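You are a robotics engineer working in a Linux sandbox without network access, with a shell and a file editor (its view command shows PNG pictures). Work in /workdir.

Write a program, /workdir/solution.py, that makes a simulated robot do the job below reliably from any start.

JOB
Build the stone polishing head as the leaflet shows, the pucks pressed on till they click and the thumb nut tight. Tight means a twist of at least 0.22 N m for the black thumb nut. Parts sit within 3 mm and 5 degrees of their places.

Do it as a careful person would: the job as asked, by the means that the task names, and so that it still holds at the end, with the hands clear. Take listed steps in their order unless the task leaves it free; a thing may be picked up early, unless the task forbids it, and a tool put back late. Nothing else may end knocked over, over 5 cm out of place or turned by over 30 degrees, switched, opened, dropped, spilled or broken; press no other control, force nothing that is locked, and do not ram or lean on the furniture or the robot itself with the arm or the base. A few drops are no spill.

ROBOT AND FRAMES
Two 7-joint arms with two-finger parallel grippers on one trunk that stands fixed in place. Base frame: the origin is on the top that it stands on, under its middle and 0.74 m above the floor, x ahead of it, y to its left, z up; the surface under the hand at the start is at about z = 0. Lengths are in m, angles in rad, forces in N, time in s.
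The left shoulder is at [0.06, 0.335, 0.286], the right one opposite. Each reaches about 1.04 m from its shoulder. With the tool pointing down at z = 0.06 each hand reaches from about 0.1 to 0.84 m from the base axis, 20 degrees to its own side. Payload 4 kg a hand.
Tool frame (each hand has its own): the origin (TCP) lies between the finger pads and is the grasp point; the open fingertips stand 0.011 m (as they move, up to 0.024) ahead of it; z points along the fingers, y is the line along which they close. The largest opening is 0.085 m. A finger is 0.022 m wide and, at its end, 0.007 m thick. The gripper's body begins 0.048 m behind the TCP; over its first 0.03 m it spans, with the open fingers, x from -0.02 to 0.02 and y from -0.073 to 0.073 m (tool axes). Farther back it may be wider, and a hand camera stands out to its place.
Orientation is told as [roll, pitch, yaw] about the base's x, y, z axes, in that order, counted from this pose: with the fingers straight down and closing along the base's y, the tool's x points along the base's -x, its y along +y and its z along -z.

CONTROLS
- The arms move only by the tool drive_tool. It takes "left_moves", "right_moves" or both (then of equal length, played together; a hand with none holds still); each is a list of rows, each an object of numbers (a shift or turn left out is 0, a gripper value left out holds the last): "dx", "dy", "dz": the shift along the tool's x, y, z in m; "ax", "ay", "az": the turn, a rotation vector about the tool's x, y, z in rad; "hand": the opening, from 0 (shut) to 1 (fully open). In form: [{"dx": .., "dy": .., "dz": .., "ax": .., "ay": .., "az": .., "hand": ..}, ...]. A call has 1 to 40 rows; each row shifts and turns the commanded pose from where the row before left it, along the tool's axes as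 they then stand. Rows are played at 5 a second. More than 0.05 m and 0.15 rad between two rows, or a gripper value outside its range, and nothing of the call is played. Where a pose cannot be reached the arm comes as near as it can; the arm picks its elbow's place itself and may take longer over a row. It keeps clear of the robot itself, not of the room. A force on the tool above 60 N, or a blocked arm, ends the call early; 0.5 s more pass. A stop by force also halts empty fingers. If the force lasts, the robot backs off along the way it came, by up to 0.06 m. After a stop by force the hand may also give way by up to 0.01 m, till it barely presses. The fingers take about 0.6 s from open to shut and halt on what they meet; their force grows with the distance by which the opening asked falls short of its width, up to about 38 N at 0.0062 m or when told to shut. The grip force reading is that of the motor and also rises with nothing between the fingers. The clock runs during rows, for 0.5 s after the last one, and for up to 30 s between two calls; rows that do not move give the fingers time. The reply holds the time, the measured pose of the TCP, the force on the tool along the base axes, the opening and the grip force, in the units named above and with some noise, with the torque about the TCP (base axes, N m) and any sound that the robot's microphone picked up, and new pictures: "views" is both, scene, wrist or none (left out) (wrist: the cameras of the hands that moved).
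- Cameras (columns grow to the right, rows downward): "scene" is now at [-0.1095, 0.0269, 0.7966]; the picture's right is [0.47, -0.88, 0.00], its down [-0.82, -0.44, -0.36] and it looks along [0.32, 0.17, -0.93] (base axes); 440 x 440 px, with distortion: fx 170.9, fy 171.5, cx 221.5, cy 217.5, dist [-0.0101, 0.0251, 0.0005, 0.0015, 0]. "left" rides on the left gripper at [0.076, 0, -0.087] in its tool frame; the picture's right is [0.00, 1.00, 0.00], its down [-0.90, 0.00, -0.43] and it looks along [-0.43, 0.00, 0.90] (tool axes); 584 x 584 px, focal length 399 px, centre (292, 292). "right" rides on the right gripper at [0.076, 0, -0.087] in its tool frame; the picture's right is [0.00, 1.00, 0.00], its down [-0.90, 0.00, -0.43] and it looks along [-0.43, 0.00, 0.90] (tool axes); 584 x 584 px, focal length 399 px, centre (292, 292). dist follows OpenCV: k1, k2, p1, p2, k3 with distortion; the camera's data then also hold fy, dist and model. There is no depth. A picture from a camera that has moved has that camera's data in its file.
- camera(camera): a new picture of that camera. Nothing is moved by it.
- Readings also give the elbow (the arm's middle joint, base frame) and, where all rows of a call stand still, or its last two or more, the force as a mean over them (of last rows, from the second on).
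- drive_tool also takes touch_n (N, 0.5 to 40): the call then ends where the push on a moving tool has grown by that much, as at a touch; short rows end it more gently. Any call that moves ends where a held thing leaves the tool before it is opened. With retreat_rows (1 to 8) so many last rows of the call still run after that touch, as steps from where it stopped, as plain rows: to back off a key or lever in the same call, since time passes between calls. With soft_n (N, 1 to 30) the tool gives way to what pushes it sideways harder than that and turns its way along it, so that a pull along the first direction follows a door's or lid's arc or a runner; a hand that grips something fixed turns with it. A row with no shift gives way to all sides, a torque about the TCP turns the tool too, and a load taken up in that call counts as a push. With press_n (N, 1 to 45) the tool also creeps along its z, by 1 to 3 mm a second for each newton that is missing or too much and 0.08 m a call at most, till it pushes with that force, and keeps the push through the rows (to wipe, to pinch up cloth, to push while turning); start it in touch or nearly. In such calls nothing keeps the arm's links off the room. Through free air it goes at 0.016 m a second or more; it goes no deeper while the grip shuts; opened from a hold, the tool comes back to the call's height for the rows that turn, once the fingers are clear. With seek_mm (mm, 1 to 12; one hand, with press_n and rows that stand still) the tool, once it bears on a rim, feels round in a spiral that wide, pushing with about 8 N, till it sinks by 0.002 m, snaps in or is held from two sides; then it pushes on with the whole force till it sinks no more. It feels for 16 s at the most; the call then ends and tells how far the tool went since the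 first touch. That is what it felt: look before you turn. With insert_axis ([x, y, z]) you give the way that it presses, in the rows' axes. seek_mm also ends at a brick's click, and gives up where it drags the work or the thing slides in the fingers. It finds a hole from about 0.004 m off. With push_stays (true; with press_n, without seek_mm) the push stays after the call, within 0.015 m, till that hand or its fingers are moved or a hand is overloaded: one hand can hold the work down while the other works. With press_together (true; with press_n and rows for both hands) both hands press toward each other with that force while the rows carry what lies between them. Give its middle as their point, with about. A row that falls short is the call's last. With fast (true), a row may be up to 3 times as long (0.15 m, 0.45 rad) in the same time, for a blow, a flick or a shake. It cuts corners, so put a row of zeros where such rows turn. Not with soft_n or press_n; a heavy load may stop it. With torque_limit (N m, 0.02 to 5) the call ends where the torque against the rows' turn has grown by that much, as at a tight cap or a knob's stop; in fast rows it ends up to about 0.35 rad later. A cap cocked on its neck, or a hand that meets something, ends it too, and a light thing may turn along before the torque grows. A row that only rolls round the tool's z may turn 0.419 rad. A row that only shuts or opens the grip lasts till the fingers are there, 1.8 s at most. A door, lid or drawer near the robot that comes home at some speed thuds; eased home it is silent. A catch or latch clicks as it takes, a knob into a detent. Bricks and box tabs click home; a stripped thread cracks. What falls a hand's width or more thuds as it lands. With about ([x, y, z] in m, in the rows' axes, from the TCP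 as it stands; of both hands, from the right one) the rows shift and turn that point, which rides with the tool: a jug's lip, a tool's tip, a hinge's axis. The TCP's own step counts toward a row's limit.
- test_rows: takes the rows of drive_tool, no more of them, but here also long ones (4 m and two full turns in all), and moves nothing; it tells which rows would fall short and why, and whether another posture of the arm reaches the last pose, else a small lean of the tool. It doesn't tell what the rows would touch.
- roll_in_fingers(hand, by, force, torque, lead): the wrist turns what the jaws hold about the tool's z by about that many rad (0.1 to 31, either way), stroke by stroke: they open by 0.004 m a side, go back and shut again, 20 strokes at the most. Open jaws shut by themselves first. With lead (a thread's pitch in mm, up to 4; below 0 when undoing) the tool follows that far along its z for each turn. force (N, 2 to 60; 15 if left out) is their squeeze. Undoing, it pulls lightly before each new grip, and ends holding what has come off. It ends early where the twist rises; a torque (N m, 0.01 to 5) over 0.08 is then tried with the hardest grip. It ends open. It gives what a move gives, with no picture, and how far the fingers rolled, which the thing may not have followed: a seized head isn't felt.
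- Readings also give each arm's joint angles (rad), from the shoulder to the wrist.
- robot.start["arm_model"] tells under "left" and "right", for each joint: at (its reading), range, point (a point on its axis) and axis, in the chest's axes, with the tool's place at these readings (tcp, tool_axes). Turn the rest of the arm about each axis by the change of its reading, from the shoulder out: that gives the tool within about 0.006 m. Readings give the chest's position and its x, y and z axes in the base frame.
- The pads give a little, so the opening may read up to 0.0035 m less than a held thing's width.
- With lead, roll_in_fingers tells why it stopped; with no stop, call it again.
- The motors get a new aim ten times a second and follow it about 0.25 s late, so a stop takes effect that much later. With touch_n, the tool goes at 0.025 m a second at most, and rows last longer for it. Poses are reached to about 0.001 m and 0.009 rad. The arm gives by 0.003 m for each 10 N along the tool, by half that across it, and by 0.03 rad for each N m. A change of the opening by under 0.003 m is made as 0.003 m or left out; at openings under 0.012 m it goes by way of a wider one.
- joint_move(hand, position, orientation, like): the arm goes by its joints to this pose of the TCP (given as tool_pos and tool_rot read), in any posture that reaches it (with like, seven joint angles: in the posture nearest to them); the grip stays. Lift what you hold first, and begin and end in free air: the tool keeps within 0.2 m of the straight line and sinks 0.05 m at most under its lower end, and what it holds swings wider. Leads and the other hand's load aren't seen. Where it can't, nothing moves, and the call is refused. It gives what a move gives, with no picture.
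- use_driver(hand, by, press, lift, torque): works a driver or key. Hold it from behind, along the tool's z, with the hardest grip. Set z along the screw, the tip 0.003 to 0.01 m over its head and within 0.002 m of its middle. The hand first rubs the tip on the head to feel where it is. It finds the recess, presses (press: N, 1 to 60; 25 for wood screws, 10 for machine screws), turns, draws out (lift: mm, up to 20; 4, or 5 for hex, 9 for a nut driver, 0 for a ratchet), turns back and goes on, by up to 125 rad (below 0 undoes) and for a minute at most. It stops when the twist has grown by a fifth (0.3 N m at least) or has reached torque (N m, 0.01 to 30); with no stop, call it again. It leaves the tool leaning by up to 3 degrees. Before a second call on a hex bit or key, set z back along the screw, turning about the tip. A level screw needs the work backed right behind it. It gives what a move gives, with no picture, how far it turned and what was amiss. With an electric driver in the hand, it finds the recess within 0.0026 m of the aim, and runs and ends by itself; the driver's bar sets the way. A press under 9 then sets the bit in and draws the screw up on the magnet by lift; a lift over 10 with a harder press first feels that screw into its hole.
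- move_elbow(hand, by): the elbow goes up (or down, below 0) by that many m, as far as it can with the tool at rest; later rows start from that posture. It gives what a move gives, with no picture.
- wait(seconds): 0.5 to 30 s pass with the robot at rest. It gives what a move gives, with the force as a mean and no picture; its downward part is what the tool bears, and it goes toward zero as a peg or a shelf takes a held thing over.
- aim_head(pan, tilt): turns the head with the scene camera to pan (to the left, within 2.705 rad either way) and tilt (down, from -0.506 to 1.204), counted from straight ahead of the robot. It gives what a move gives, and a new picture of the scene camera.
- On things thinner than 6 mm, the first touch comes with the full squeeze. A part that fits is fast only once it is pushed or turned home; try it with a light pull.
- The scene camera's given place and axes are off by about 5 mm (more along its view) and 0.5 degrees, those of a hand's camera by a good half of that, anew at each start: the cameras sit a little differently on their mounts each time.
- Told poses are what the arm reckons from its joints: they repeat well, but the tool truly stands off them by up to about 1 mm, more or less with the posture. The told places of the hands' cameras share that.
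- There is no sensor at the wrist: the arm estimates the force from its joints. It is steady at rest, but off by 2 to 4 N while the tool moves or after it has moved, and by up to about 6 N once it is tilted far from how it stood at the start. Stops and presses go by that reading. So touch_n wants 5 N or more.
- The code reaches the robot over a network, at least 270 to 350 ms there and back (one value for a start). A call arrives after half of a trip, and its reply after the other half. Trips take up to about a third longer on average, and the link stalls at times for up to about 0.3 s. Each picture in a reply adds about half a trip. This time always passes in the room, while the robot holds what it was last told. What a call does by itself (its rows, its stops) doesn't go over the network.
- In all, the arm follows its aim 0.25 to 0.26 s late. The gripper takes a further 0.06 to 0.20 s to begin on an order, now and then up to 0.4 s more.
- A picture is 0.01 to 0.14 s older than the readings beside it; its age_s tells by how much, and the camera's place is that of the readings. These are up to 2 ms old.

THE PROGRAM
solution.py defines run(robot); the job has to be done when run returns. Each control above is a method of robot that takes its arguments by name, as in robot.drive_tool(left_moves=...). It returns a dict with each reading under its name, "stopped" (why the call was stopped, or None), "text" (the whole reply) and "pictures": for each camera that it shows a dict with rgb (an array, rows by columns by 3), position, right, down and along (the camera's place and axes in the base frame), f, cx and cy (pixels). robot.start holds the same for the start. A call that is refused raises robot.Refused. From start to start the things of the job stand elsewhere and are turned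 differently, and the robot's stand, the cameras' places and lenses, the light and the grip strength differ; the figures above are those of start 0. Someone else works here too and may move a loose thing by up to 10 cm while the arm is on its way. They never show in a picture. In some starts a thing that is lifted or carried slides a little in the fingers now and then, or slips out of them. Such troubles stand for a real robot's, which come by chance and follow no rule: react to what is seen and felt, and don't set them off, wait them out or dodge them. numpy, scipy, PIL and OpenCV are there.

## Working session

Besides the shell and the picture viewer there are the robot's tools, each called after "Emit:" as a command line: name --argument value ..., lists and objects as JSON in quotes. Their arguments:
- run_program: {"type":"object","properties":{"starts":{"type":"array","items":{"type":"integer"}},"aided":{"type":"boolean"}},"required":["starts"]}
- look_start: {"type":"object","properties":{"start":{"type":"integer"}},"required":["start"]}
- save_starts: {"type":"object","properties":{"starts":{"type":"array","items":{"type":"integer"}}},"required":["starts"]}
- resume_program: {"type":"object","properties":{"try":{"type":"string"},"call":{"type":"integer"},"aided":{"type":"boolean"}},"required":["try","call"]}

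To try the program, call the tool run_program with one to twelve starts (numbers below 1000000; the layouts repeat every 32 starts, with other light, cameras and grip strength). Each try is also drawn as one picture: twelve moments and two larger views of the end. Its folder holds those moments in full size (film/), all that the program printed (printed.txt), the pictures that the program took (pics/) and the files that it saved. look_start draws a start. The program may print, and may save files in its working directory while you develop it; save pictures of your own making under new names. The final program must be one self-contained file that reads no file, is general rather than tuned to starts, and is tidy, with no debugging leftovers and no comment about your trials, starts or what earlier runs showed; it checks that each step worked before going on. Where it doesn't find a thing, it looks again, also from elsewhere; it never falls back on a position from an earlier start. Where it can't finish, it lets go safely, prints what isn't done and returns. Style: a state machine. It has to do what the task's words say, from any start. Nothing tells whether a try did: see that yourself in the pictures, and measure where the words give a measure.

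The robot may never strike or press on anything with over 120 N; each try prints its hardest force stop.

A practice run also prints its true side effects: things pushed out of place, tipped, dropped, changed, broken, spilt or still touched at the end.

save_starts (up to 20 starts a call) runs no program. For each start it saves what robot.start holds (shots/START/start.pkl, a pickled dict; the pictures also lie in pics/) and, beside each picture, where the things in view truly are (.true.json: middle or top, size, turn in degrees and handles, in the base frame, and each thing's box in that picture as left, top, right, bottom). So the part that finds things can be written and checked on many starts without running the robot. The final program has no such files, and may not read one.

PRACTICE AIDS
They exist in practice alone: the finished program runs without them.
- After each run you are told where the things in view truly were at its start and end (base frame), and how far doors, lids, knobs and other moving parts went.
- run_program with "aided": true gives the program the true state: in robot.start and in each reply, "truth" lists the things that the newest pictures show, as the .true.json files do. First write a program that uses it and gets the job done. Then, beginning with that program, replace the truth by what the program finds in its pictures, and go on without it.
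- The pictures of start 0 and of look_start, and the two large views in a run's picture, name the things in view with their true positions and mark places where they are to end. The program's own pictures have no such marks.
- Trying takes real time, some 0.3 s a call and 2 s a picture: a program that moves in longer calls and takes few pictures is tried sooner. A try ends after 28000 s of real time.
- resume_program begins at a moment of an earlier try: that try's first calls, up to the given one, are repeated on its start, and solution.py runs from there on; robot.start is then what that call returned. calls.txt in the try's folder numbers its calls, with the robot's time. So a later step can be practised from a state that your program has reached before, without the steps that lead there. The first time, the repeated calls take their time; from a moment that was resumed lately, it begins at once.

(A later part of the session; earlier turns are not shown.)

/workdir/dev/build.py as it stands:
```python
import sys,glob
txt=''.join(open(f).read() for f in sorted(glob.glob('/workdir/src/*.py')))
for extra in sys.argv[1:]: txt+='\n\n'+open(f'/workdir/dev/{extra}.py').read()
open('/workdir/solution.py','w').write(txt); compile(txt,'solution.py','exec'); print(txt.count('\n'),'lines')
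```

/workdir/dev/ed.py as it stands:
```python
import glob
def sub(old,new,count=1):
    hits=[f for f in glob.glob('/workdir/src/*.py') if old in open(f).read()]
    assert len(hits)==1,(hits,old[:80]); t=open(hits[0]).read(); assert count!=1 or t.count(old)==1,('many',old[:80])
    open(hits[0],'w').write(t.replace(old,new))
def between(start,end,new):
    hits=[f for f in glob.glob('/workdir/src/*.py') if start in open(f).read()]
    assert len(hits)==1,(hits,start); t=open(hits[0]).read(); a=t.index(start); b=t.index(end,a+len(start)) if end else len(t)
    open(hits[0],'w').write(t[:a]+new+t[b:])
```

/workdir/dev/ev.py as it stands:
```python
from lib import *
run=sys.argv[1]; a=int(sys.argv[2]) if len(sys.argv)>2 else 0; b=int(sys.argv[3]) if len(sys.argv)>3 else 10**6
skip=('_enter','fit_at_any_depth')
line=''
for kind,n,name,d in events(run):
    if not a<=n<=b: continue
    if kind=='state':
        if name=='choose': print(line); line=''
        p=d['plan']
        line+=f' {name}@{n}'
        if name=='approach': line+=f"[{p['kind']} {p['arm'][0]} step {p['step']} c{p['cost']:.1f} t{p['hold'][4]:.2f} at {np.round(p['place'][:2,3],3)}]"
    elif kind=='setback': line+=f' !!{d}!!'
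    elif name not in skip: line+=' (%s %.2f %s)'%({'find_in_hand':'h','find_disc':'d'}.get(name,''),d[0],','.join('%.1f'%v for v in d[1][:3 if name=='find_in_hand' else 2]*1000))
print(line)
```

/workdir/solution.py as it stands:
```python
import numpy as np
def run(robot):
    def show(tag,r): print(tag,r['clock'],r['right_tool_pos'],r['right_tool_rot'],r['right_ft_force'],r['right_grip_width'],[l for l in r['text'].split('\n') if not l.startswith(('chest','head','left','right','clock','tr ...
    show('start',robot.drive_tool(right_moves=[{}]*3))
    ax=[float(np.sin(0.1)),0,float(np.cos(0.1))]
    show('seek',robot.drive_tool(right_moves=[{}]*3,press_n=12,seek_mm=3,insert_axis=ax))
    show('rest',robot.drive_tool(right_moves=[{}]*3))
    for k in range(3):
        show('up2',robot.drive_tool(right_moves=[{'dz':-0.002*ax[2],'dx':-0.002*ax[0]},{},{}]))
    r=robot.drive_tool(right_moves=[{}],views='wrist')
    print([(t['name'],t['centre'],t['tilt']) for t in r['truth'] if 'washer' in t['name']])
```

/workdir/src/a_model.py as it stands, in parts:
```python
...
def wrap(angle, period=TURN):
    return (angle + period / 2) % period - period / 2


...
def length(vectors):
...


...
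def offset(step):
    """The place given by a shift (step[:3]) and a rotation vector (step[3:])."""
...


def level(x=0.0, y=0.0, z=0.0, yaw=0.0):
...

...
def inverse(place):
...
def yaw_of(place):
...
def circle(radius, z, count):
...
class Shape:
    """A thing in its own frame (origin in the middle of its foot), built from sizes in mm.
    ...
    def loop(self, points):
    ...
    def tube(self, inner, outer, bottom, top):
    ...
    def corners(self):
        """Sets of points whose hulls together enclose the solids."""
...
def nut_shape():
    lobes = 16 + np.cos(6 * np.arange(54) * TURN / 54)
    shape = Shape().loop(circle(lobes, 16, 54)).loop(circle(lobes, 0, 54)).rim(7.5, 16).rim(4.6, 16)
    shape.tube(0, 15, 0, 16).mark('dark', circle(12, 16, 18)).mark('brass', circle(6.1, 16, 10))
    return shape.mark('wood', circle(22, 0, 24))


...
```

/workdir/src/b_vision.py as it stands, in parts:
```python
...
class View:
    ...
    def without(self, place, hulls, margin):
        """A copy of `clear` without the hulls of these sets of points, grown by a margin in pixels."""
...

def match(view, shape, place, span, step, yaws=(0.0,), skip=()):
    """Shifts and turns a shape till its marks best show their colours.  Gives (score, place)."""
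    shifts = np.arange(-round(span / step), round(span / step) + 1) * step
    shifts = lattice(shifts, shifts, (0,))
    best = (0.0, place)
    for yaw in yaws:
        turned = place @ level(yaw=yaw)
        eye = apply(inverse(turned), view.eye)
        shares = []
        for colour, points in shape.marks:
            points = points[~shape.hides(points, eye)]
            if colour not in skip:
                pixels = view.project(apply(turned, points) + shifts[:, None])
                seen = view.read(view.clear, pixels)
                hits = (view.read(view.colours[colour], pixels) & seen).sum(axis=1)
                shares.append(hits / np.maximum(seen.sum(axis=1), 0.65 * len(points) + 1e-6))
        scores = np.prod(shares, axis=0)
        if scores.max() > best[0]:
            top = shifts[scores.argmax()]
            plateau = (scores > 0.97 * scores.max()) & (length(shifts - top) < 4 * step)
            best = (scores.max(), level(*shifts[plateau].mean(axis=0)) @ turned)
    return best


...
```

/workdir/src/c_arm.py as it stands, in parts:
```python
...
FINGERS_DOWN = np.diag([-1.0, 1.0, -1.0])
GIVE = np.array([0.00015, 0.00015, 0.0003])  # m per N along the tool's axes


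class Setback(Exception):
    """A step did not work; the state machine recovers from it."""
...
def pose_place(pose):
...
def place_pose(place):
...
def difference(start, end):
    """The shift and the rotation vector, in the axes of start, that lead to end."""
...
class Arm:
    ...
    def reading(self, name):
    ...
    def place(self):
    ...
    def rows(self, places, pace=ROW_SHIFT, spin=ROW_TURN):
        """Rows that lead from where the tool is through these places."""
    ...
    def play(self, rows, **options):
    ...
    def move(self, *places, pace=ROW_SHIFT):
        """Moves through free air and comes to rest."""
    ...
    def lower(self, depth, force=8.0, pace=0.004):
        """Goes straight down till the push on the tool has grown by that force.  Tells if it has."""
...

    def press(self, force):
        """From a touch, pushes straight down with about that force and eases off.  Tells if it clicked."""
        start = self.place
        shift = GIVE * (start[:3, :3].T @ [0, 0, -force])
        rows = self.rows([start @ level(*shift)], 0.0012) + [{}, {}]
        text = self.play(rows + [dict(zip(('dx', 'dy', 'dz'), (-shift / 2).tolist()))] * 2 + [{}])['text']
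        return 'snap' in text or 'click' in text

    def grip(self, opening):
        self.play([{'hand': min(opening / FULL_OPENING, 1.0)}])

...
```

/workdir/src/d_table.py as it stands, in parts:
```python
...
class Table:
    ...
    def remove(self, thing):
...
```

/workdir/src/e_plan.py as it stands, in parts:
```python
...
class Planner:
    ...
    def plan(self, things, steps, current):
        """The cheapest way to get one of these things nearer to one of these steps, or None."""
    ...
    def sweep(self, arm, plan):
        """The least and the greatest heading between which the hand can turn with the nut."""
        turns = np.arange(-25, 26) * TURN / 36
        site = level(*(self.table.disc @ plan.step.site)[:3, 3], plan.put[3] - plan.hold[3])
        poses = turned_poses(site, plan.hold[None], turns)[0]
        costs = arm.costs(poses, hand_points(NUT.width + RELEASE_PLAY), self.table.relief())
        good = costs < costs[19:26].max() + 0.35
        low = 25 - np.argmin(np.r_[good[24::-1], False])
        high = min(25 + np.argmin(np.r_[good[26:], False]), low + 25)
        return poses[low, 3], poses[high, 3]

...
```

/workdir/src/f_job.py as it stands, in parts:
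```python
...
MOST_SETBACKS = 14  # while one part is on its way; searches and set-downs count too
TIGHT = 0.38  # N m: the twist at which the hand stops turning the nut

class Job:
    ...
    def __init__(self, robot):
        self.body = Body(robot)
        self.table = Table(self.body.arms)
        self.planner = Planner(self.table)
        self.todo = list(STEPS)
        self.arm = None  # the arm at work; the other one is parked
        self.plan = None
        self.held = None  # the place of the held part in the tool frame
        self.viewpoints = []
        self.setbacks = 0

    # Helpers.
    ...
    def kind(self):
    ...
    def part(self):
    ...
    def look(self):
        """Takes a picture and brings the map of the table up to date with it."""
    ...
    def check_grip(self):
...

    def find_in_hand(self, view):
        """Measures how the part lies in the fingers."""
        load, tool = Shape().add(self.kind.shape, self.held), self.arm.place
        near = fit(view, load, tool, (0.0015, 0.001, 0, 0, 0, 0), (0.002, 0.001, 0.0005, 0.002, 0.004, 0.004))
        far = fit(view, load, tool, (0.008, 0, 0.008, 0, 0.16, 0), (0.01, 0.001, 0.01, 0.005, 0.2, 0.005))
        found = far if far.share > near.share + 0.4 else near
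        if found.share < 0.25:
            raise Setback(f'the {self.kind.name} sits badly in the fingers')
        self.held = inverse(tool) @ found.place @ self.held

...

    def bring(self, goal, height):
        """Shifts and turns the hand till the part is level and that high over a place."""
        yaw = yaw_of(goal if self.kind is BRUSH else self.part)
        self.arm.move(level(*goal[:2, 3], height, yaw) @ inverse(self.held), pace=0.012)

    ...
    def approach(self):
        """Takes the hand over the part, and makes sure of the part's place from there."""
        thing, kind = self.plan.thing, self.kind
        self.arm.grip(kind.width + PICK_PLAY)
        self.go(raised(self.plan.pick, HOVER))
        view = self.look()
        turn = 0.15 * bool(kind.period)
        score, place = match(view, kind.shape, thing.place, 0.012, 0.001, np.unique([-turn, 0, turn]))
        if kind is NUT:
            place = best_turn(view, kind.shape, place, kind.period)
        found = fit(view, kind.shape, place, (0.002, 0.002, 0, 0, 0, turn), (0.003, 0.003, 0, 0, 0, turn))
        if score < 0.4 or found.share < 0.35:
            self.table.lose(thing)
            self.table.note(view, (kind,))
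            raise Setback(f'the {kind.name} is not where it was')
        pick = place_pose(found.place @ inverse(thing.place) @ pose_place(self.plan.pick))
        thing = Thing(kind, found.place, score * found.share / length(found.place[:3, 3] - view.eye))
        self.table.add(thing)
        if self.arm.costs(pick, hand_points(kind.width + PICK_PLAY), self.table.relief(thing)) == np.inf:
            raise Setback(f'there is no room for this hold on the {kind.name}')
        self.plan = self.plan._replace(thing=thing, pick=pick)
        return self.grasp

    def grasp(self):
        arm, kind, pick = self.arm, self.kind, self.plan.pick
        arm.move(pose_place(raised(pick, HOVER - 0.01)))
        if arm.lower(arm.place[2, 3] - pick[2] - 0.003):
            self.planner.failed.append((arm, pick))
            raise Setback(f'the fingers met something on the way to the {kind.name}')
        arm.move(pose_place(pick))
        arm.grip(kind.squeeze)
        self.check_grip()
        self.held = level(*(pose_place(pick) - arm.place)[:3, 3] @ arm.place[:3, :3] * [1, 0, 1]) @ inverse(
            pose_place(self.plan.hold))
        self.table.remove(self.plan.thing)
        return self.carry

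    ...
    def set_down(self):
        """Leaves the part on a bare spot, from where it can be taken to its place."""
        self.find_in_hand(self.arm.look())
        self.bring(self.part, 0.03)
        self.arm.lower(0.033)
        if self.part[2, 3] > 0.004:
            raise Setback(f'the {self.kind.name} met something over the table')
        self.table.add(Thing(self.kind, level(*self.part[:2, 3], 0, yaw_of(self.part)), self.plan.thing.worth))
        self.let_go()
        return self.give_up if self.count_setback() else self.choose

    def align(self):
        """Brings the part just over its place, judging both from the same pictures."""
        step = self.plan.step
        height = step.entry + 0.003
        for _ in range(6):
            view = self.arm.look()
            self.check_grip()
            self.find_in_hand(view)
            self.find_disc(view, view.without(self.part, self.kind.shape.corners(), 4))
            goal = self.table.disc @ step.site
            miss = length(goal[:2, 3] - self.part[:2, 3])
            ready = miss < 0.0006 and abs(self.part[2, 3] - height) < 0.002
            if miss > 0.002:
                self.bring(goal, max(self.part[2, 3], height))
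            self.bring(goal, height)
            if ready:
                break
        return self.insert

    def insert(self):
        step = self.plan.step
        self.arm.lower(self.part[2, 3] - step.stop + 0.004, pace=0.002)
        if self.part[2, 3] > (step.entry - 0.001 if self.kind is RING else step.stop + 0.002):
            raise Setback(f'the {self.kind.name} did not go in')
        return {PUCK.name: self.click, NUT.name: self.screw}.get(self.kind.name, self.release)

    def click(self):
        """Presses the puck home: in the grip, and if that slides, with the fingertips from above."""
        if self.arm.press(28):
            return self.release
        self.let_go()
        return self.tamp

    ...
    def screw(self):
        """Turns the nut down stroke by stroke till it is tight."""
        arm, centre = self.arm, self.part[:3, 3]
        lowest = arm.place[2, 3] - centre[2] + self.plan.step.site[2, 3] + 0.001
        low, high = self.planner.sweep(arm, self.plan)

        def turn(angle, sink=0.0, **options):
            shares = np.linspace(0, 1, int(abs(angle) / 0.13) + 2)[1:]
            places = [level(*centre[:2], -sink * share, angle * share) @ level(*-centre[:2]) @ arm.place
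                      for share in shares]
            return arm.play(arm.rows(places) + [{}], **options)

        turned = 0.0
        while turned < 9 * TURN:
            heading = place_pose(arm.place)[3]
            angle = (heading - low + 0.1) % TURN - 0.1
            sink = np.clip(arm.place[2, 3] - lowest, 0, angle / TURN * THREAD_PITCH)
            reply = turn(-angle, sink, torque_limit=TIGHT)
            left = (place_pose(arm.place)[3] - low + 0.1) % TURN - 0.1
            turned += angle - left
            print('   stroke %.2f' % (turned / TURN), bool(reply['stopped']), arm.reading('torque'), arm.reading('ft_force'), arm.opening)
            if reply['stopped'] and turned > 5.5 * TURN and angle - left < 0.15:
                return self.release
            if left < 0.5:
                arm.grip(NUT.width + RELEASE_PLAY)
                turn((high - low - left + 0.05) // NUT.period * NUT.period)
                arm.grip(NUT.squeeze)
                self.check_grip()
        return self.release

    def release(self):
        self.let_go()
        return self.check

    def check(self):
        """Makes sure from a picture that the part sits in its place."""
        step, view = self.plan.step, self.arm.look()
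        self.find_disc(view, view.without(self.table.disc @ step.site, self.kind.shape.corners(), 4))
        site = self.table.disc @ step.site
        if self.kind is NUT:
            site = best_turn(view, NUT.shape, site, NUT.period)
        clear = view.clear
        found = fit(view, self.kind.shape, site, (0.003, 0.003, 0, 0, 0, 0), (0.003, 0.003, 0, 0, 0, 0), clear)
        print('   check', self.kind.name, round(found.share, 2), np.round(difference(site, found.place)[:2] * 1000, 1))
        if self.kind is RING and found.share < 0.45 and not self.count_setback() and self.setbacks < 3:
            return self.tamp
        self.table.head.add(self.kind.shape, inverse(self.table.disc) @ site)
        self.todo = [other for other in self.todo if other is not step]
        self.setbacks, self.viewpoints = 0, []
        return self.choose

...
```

```bash
cd /workdir/dev && python3 - <<'E'
from ed import *
sub("GIVE = np.array([0.00015, 0.00015, 0.0003])  # m per N along the tool's axes\n","")
between('''    def press(self, force):''','''    def grip(self''','''    def seek(self, force):
        """From a touch, feels round for the way in, and pushes straight down till the load bears again."""
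        self.play([{}] * 3, press_n=force, seek_mm=3, insert_axis=(-self.place[2, :3]).tolist())

    def press(self, force):
        """From a touch, pushes down till it clicks, gives way or bears that force, and eases off.  Tells if it clicked."""
        floor, most = self.place[2, 3] - 0.004, self.reading('ft_force')[2] + force
        down, up = (self.rows([level(z=step) @ self.place]) for step in (-0.003, 0.003))
        for count in range(1, 12):
            reply = self.play(down + [{}] * 2)
            clicked = any(sound in reply['text'] for sound in ('snap', 'click'))
            if clicked or reply['stopped'] or self.reading('ft_force')[2] > most or self.place[2, 3] < floor:
                break
        self.play(up * count + [{}])
        return clicked

    def twist(self):
        """The torque on the tool about the vertical, read at rest."""
        self.play([{}] * 3)
        return self.reading('torque')[2]

    def swing(self, centre, angle, end=None, **options):
        """Turns the tool about the vertical through a point, while it drifts to the place `end`."""
        def arc(start, share):
            return level(*centre, 0, angle * share) @ level(*-centre) @ start

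        drift = np.zeros(6) if end is None else difference(self.place, arc(end, -1))
        shares = np.linspace(0, 1, int(abs(angle) / 0.13) + 2)[1:]
        return self.play(self.rows([arc(self.place @ offset(drift * share), share) for share in shares]) + [{}], **options)

''')
sub("def match(view, shape, place, span, step, yaws=(0.0,), skip=()):\n    \"\"\"Shifts and turns a shape till its marks best show their colours.  Gives (score, place).\"\"\"",
    "def match(view, shape, place, span, step, yaws=(0.0,), skip=(), least=0.65):\n    \"\"\"Shifts and turns a shape till its marks best show their colours.  Gives (score, place).\n\n    At least the share `least` of the marks has to be in view for a full score.\n    \"\"\"")
sub("0.65 * len(points) + 1e-6","least * len(points) + 1e-6")
sub("np.unique([-turn, 0, turn]))","np.unique([-turn, 0, turn]), least=0.2)")
sub('''    lobes = 16 + np.cos(6 * np.arange(54) * TURN / 54)
    shape = Shape().loop(circle(lobes, 16, 54)).loop(circle(lobes, 0, 54)).rim(7.5, 16).rim(4.6, 16)
    shape.tube(0, 15, 0, 16)''','''    lobes = 15.8 + np.cos(6 * np.arange(54) * TURN / 54)
    shape = Shape().loop(circle(lobes - 0.8, 15.8, 54)).loop(circle(lobes, 0.8, 54)).rim(7.3, 16).rim(4.4, 15.6)
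    shape.tube(0, 14, 0.8, 15.6)''')
between('''    def find_in_hand(self, view):''','''    def bring(self''','''    def find_in_hand(self, view, span, sigma):
        """Measures how the part lies in the fingers; x is the hand's heading and z is up.  Gives the fit."""
        tool = self.arm.place
        frame = level(*tool[:3, 3], place_pose(tool)[3])
        local = inverse(frame) @ self.part
        squash = np.diag([1, self.arm.opening / RING.width if self.kind is RING else 1, 1, 1])
        found = fit(view, Shape().add(self.kind.shape, squash @ local), frame, span, sigma)
        return Fit(inverse(tool) @ found.place @ local, found.share)

    def track_in_hand(self, view):
        """Follows a part that slides in the fingers, which it mostly does under its own weight."""
        self.check_grip()
        found = self.find_in_hand(view, (0, 0, 0.007, 0, 0, 0), (0.0001, 0.0003, 0.005, 0.002, 0.006, 0.002))
        if found.share < 0.7 * self.held_share:
            loose = self.find_in_hand(view, (0.008, 0, 0.008, 0, 0.2, 0), (0.005, 0.001, 0.005, 0.01, 0.2, 0.01))
            found = loose if loose.share > found.share + 0.2 else found
        if found.share < 0.25:
            raise Setback(f'the {self.kind.name} sits badly in the fingers')
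        self.held = found.place

    def find_disc(self, view, clear=None):
        """Gives the disc's place as this view has it."""
        found = fit(view, self.table.head, self.table.disc, (0.003, 0.003, 0.0015, 0, 0, 0),
                    (0.003, 0.003, 0.001, 0.002, 0.002, 0.02), clear)
        if found.share < 0.35:
            raise Setback('the drive disc is not where it was')
        self.table.disc = level(*found.place[:2, 3], 0, yaw_of(found.place))
        return found.place

''')
sub('''        self.held = None  # the place of the held part in the tool frame
''','''        self.held = None  # the place of the held part in the tool frame
        self.held_share = 0.0  # how well its edges fitted at the grasp
''')
between('''        self.held = level(*(pose_place(pick)''','''        self.table.remove(self.plan.thing)''','''        self.held = inverse(arm.place) @ pose_place(pick) @ inverse(pose_place(self.plan.hold))
        self.held, self.held_share = self.find_in_hand(arm.look(), (0.002, 0.002, 0, 0, 0, 0),
                                                       (0.001, 0.002, 0, 0, 0, 0.02 * bool(kind.period)))
''')
sub('''        self.find_in_hand(self.arm.look())
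        self.bring(self.part, 0.03)''','''        self.track_in_hand(self.arm.look())
        self.bring(self.part, 0.03)''')
between('''        height = step.entry + 0.003
''','''    def click(self):''','''        for _ in range(6):
            view = self.arm.look()
            self.track_in_hand(view)
            goal = self.find_disc(view, view.without(self.part, self.kind.shape.corners(), 4)) @ step.site
            height = goal[2, 3] - step.site[2, 3] + step.entry + 0.003
            miss, low = length(goal[:2, 3] - self.part[:2, 3]), abs(self.part[2, 3] - height) < 0.002
            if low and miss < 0.0005:
                break
            if miss > 0.002:
                self.bring(goal, max(self.part[2, 3], height))
            self.bring(goal, height)
            if low and miss < 0.001:
                break
        self.seat = goal[2, 3] - step.site[2, 3] + step.stop
        return self.insert

    def insert(self):
        """Lowers the part into its place, feeling for the way in if it is caught."""
        self.arm.lower(self.part[2, 3] - self.seat + 0.005, pace=0.002)
        print('   gap %.1f' % ((self.part[2, 3] - self.seat) * 1000), end='')
        if self.part[2, 3] > self.seat + 0.0015:
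            self.arm.seek(12)
            print(' seek %.1f' % ((self.part[2, 3] - self.seat) * 1000), end='')
        if self.part[2, 3] > self.seat + 0.0024:
            raise Setback(f'the {self.kind.name} did not go in')
        return {PUCK.name: self.click, NUT.name: self.screw}.get(self.kind.name, self.release)

''')
sub("        self.viewpoints = []\n        self.setbacks = 0\n","        self.seat = 0.0  # the height at which it should come to bear\n        self.viewpoints = []\n        self.setbacks = 0\n")
between('''        arm, centre = self.arm, self.part[:3, 3]''','''    def release(self):''','''        arm, start, centre = self.arm, self.arm.place, self.part[:2, 3]
        travel = self.plan.step.stop - self.plan.step.site[2, 3]
        low, high = self.planner.sweep(arm, self.plan) - place_pose(start)[3]
        angle, turned, firm = 0.0, 0.0, 0
        while turned < 11 * TURN:
            arm.move(level(z=-0.0025) @ arm.place)
            before, stroke = place_pose(arm.place)[3], low - angle
            end = level(*centre, stroke / TURN * THREAD_PITCH, stroke) @ level(*-centre) @ arm.place
            if arm.swing(centre, stroke, end, torque_limit=0.4)['stopped']:
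                stroke = (place_pose(arm.place)[3] - before - 0.3) % -TURN + 0.3 - 0.08
                arm.swing(centre, -0.08)
            else:
                arm.move(level(z=0.0025) @ arm.place)
            angle, turned = angle + stroke, turned - stroke
            twist = arm.twist()
            arm.grip(NUT.width + RELEASE_PLAY)
            twist -= arm.twist()
            firm = firm + 1 if twist > TIGHT else 0
            print('   stroke %.2f %.2f' % (turned / TURN, twist), np.round(arm.place[2, 3] * 1000, 1), end='')
            if firm == 2:
                return self.release
            back = (high - angle + 0.02) // NUT.period * NUT.period if angle < low + 0.6 else 0.0
            angle += back
            sunk = min(turned / TURN * THREAD_PITCH, travel - 0.002)
            arm.swing(centre, back, level(*centre, -sunk, angle) @ level(*-centre) @ start)
            arm.grip(NUT.squeeze)
            self.check_grip()
        raise Setback('the thumb nut does not get tight')

''')
sub("TIGHT = 0.38  # N m: the twist at which the hand stops turning the nut","TIGHT = 0.3  # N m: the twist that the nut has to bear, with a margin for the reading")
sub("        return poses[low, 3], poses[high, 3]","        return poses[[low, high], 3]")
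sub("low, high = self.planner.sweep(arm, self.plan) - place_pose(start)[3]","low, high = self.planner.sweep(arm, self.plan) - self.plan.put[3] + wrap(self.plan.put[3] - place_pose(start)[3])")
sub('''        self.find_disc(view, view.without(self.table.disc @ step.site, self.kind.shape.corners(), 4))
        site = self.table.disc @ step.site
''','''        disc = self.find_disc(view, view.without(self.table.disc @ step.site, self.kind.shape.corners(), 4))
        site = disc @ step.site
''')
sub("inverse(self.table.disc) @ site)","inverse(disc) @ site)")
sub("''', self.kind.name, round(found.share, 2)".replace("'''","   check'"),"   check', self.kind.name[:2], round(found.share, 2)")
sub("self.arm.press(28)","self.arm.press(30)")
E
sed -i "s/{'find_in_hand':'h','find_disc':'d'}/{'find_in_hand':'h','find_disc':'d'}/; s/d\[1\]\[:3 if name=='find_in_hand' else 2\]/d[1][:3 if name[:4]=='find' else 2]/" ev.py; python3 build.py harness
```

```text
1681 lines
```

Emit:
run_program --starts '[0,2,11,27]' --aided true

```text
start 0: the program ran to its end; ended at 388 s after 169 calls; force stops 0; side effects: none; picture: runs/014_start0/film.png
truly, at the start (base frame, m): drive disc middle [0.3, 0.25, 0.022], turned -89.0 degrees; red cushion ring middle [0.405, 0.015, 0.005], turned 39.0 degrees; red cushion ring middle [0.094, 0.154, 0.005], turned 42.0 degrees; red cushion ring middle [0.218, -0.132, 0.005], turned 33.0 degrees; blue brush block middle [0.462, -0.109, 0.017], turned 128.0 degrees; blue brush block middle [0.096, 0.004, 0.017], turned 57.0 degrees; blue brush block middle [0.581, -0.152, 0.017], turned -154.0 degrees; brass clamp washer middle [0.37, -0.198, 0.005], turned -111.0 degrees; yellow splash ring middle [0.283, 0.508, 0.014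], turned -82.0 degrees; green polishing puck middle [0.182, -0.014, 0.011], turned 93.0 degrees; green polishing puck middle [0.499, -0.005, 0.011], turned -142.0 degrees; green polishing puck middle [0.282, 0.015, 0.011], turned -166.0 degrees; black thumb nut middle [0.066, -0.127, 0.008], turned 76.0 degrees; polishing head leaflet middle [0.614, 0.303, 0.133], turned -71.0 degrees; blue lens middle [0.364, -0.425, 0.013], turned -90.0 degrees; white reflector middle [0.292, -0.425, 0.015], turned -90.0 degrees
truly, at the end (base frame, m): drive disc middle [0.3, 0.25, 0.022], turned -89.0 degrees; red cushion ring middle [0.369, 0.252, 0.023], turned 88.0 degrees; red cushion ring middle [0.266, 0.188, 0.023], turned 16.0 degrees; red cushion ring middle [0.265, 0.309, 0.036], turned 123.0 degrees; blue brush block middle [0.462, -0.109, 0.017], turned 128.0 degrees; blue brush block middle [0.096, 0.004, 0.017], turned 57.0 degrees; blue brush block middle [0.581, -0.152, 0.017], turned -154.0 degrees; brass clamp washer middle [0.37, -0.198, 0.005], turned -111.0 degrees; yellow splash ring middle [0.283, 0.508, 0.014], turned -82.0 degrees; green polishing puck middle [0.182, -0.014, 0.011], turned 93.0 degrees; green polishing puck middle [0.499, -0.005, 0.011], turned -142.0 degrees; green polishing puck middle [0.282, 0.015, 0.011], turned -166.0 degrees; black thumb nut middle [0.066, -0.127, 0.008], turned 76.0 degrees; step light cover middle [0.345, -0.67, 0.017], turned -90.0 degrees; step light leaflet middle [0.618, -0.67, 0.133], turned -90.0 degrees; blue lens middle [0.364, -0.425, 0.013], turned -90.0 degrees
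grasp: the cushion ring is not between the fingers
   gap 7.2 seek -2.7   check cu 0.71 [0.5 0.1]
grasp: the cushion ring is not between the fingers
approach: the cushion ring is not where it was
   gap -0.0   check cu 0.73 [-0.7  0.5]
grasp: the cushion ring is not between the fingers
carry: the cushion ring is not between the fingers
Not done: cushion ring, puck, puck, puck, brush block, brush block, brush block, washer, thumb nut, splash ring
calls 170 pics 43 cpu 34

start 2: the program ran to its end; ended at 1110 s after 553 calls; force stops 0; side effects: none; picture: runs/014_start2/film.png
truly, at the start (base frame, m): drive disc middle [0.486, 0.104, 0.022], turned 94.0 degrees; red cushion ring middle [0.257, -0.137, 0.005], turned -43.0 degrees; red cushion ring middle [0.309, 0.278, 0.005], turned -75.0 degrees; red cushion ring middle [0.184, 0.255, 0.005], turned -74.0 degrees; blue brush block middle [0.299, 0.005, 0.017], turned -6.0 degrees; blue brush block middle [0.373, -0.098, 0.017], turned -109.0 degrees; blue brush block middle [0.166, 0.025, 0.017], turned -159.0 degrees; brass clamp washer middle [0.046, 0.124, 0.005], turned -26.0 degrees; yellow splash ring middle [0.735, 0.133, 0.014], turned -174.0 degrees; green polishing puck middle [0.605, -0.086, 0.011], turned -94.0 degrees; green polishing puck middle [0.474, -0.116, 0.011], turned 135.0 degrees; green polishing puck middle [0.282, 0.079, 0.011], turned -61.0 degrees; black thumb nut middle [0.137, 0.107, 0.008], turned -29.0 degrees; polishing head leaflet middle [0.537, -0.31, 0.133], turned -173.0 degrees
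truly, at the end (base frame, m): drive disc middle [0.47, 0.099, 0.022], turned 85.0 degrees; red cushion ring middle [0.499, 0.036, 0.023], turned -120.0 degrees; red cushion ring middle [0.51, 0.157, 0.023], turned -109.0 degrees; blue brush block middle [0.524, 0.095, 0.035], turned -5.0 degrees; blue brush block middle [0.438, 0.055, 0.035], turned -125.0 degrees; blue brush block middle [0.446, 0.149, 0.035], turned 115.0 degrees; brass clamp washer middle [0.469, 0.1, 0.028], turned -147.0 degrees; yellow splash ring middle [0.733, 0.129, 0.014], turned -175.0 degrees; green polishing puck middle [0.499, 0.036, 0.039], turned -79.0 degrees; green polishing puck middle [0.51, 0.157, 0.039], turned 140.0 degrees; green polishing puck middle [0.4, 0.105, 0.039], turned -85.0 degrees; black thumb nut middle [0.47, 0.099, 0.041], turned -56.0 degrees; polishing head leaflet middle [0.537, -0.31, 0.133], turned -173.0 degrees
   gap -0.4   check cu 0.76 [ 0.3 -0.6]
   gap -2.1   check cu 0.79 [0.9 0.2]
   gap -0.2   check cu 0.78 [-0.4 -0.3]
approach: the puck is not where it was
   gap -0.4   check pu 0.65 [-0.   0.1]
   gap -0.4   check pu 0.66 [0.1 0.2]
   gap -0.2   check pu 0.5 [ 0.2 -0. ]
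   gap 0.7   check br 0.68 [-0.  0.]
   gap -0.5   check br 0.69 [0.7 0.6]
   gap -1.5   check br 0.67 [0.  0.6]
   gap 1.2   check wa 0.72 [-0.7 -0.7]
   gap 0.6   stroke 0.32 -0.02 66.6   stroke 0.42 -0.02 66.5   stroke 1.08 0.23 66.4   stroke 1.75 0.06 66.1   stroke 2.42 0.03 66.4   stroke 3.08 0.00 63.2   stroke 3.75 0.11 63.3   stroke 4.42 -0.14 63.4   stroke 5.08 -0.25 59.8   stroke 5.75 0.01 60.3   stroke 6.09 0.18 59.7   stroke 6.12 0.35 60.8   stroke 6.14 0.51 61.0   check th 0.56 [ 0.1 -0.4]
align: the drive disc is not where it was
align: the drive disc is not where it was
align: the drive disc is not where it was
align: the drive disc is not where it was
carry: stopped in row 2 (left hand): the held thing left the tool; the commanded pose is now the measured one
align: the drive disc is not where it was
set_down: the splash ring met something over the table
align: the drive disc is not where it was
Not done: splash ring
calls 554 pics 105 cpu 55

start 11: the program ran to its end; ended at 257 s after 113 calls; force stops 0; side effects: none; picture: runs/014_start11/film.png
truly, at the start (base frame, m): drive disc middle [0.244, 0.584, 0.022], turned -93.0 degrees; red cushion ring middle [-0.055, 0.382, 0.005], turned 86.0 degrees; red cushion ring middle [0.281, 0.425, 0.005], turned -88.0 degrees; red cushion ring middle [0.119, 0.213, 0.005], turned 23.0 degrees; blue brush block middle [0.359, 0.34, 0.017], turned -84.0 degrees; blue brush block middle [0.296, 0.138, 0.017], turned -79.0 degrees; blue brush block middle [0.328, 0.238, 0.017], turned -153.0 degrees; brass clamp washer middle [0.002, 0.467, 0.005], turned 61.0 degrees; yellow splash ring middle [0.189, 0.885, 0.014], turned 39.0 degrees; green polishing puck middle [0.23,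 0.275, 0.011], turned 13.0 degrees; green polishing puck middle [0.211, 0.135, 0.011], turned -178.0 degrees; black thumb nut middle [0.257, 0.057, 0.008], turned -87.0 degrees; polishing head leaflet middle [0.576, 0.525, 0.133], turned -93.0 degrees; blue lens middle [0.314, -0.075, 0.013], turned -90.0 degrees; white reflector middle [0.242, -0.075, 0.015], turned -90.0 degrees; parts rest middle [0.242, -0.075, 0.005], turned -90.0 degrees
truly, at the end (base frame, m): drive disc middle [0.244, 0.584, 0.022], turned -93.0 degrees; red cushion ring middle [-0.055, 0.382, 0.005], turned 86.0 degrees; red cushion ring middle [0.313, 0.58, 0.023], turned -109.0 degrees; red cushion ring middle [0.205, 0.525, 0.023], turned 136.0 degrees; blue brush block middle [0.359, 0.34, 0.017], turned -84.0 degrees; blue brush block middle [0.296, 0.138, 0.017], turned -79.0 degrees; blue brush block middle [0.328, 0.238, 0.017], turned -153.0 degrees; brass clamp washer middle [0.002, 0.467, 0.005], turned 61.0 degrees; yellow splash ring middle [0.189, 0.885, 0.014], turned 39.0 degrees; green polishing puck middle [0.23, 0.275, 0.011], turned 13.0 degrees; green polishing puck middle [0.211, 0.135, 0.011], turned -178.0 degrees; green polishing puck middle [0.176, 0.408, 0.011], turned 1.0 degrees; black thumb nut middle [0.257, 0.057, 0.008], turned -87.0 degrees; step light leaflet middle [0.569, -0.32, 0.133], turned -90.0 degrees; step light cover middle [0.295, -0.32, 0.017], turned -90.0 degrees; blue lens middle [0.314, -0.075, 0.013], turned -90.0 degrees
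   gap -1.8   check cu 0.76 [-0.1  0. ]
   gap 10.0 seek -1.8   check cu 0.61 [ 0.4 -0. ]
calibrate: no clear way for the right hand
calibrate: no clear way for the right hand
calibrate: no clear way for the right hand
calibrate: no clear way for the right hand
calibrate: no clear way for the right hand
calibrate: no clear way for the right hand
calibrate: no clear way for the right hand
calibrate: no clear way for the right hand
calibrate: no clear way for the right hand
calibrate: no clear way for the right hand
calibrate: no clear way for the right hand
calibrate: no clear way for the right hand
calibrate: no clear way for the right hand
Not done: cushion ring, puck, puck, puck, brush block, brush block, brush block, washer, thumb nut, splash ring
calls 114 pics 28 cpu 30

start 27: the program ran to its end; ended at 1180 s after 554 calls; force stops 0; side effects: none; picture: runs/014_start27/film.png
truly, at the start (base frame, m): drive disc middle [0.183, 0.15, 0.022], turned -95.0 degrees; red cushion ring middle [0.259, -0.051, 0.005], turned 135.0 degrees; red cushion ring middle [0.471, -0.095, 0.005], turned -5.0 degrees; red cushion ring middle [0.366, -0.085, 0.005], turned -15.0 degrees; blue brush block middle [0.464, -0.216, 0.017], turned -28.0 degrees; blue brush block middle [0.453, -0.309, 0.017], turned 43.0 degrees; blue brush block middle [0.488, -0.022, 0.017], turned -4.0 degrees; brass clamp washer middle [0.245, -0.178, 0.005], turned 137.0 degrees; yellow splash ring middle [0.398, 0.413, 0.014], turned 78.0 degrees; green polishing puck middle [0.372, 0.035, 0.011], turned -144.0 degrees; green polishing puck middle [0.091, -0.059, 0.011], turned -29.0 degrees; green polishing puck middle [0.213, -0.293, 0.011], turned 109.0 degrees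; black thumb nut middle [0.347, -0.194, 0.008], turned 70.0 degrees; polishing head leaflet middle [0.658, 0.09, 0.133], turned -85.0 degrees
truly, at the end (base frame, m): drive disc middle [0.184, 0.151, 0.022], turned -95.0 degrees; red cushion ring middle [0.155, 0.214, 0.023], turned 169.0 degrees; red cushion ring middle [0.254, 0.145, 0.023], turned 49.0 degrees; red cushion ring middle [0.144, 0.094, 0.023], turned 0.0 degrees; blue brush block middle [0.215, 0.195, 0.035], turned 55.0 degrees; blue brush block middle [0.207, 0.101, 0.035], turned -65.0 degrees; blue brush block middle [0.13, 0.156, 0.035], turned 175.0 degrees; brass clamp washer middle [0.184, 0.15, 0.028], turned 151.0 degrees; yellow splash ring middle [0.184, 0.15, 0.021], turned 73.0 degrees; green polishing puck middle [0.254, 0.144, 0.039], turned -128.0 degrees; green polishing puck middle [0.154, 0.214, 0.039], turned 57.0 degrees; green polishing puck middle [0.144, 0.093, 0.039], turned 114.0 degrees; black thumb nut middle [0.184, 0.151, 0.041], turned 90.0 degrees
   gap -1.0   check cu 0.69 [0.4 0.8]
   gap -1.1   check cu 0.75 [-0.7 -0.4]
   gap 0.3   check cu 0.68 [ 0.4 -0.5]
   gap 0.2   check pu 0.51 [-0.1 -0.3]
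   gap -0.2   check pu 0.64 [0.1 0.1]
approach: the puck is not where it was
   gap 0.1   tamp puck True
   check pu 0.54 [-0.1  0.1]
carry: stopped in row 5 (right hand): the held thing left the tool; the commanded pose is now the measured one
   gap 3.9 seek 3.5insert: the brush block did not go in
   gap 2.6 seek -0.2   check br 0.68 [0.1 0.4]
grasp: the brush block is not between the fingers
approach: the brush block is not where it was
approach: there is no room for this hold on the brush block
   gap 0.3   check br 0.69 [-0.1  0.2]
   gap 1.6 seek 1.2   check br 0.58 [-1.1  0.8]
   gap 1.3   check wa 0.8 [ 0.1 -0.6]
   gap 0.5   stroke 0.42 0.02 67.7   stroke 1.08 -0.02 67.5   stroke 1.75 0.01 66.8   stroke 2.42 0.00 66.1   stroke 3.08 0.01 65.8   stroke 3.75 0.04 67.0   stroke 4.42 0.04 63.6   stroke 5.08 -0.01 64.1   stroke 5.75 -0.05 58.9   stroke 6.42 0.09 64.2   stroke 6.64 0.61 61.4   stroke 6.66 0.16 62.2   stroke 6.73 0.31 62.3   stroke 6.75 0.17 62.2   stroke 6.82 0.27 62.1   stroke 6.84 0.11 62.6   stroke 6.90 0.27 61.6   stroke 6.93 0.38 62.1   stroke 6.99 0.30 62.0   check th 0.65 [-0.4  0. ]
   gap -1.2   check sp 0.7 [ 0.2 -1.2]
The polishing head is built.
calls 555 pics 93 cpu 44
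```

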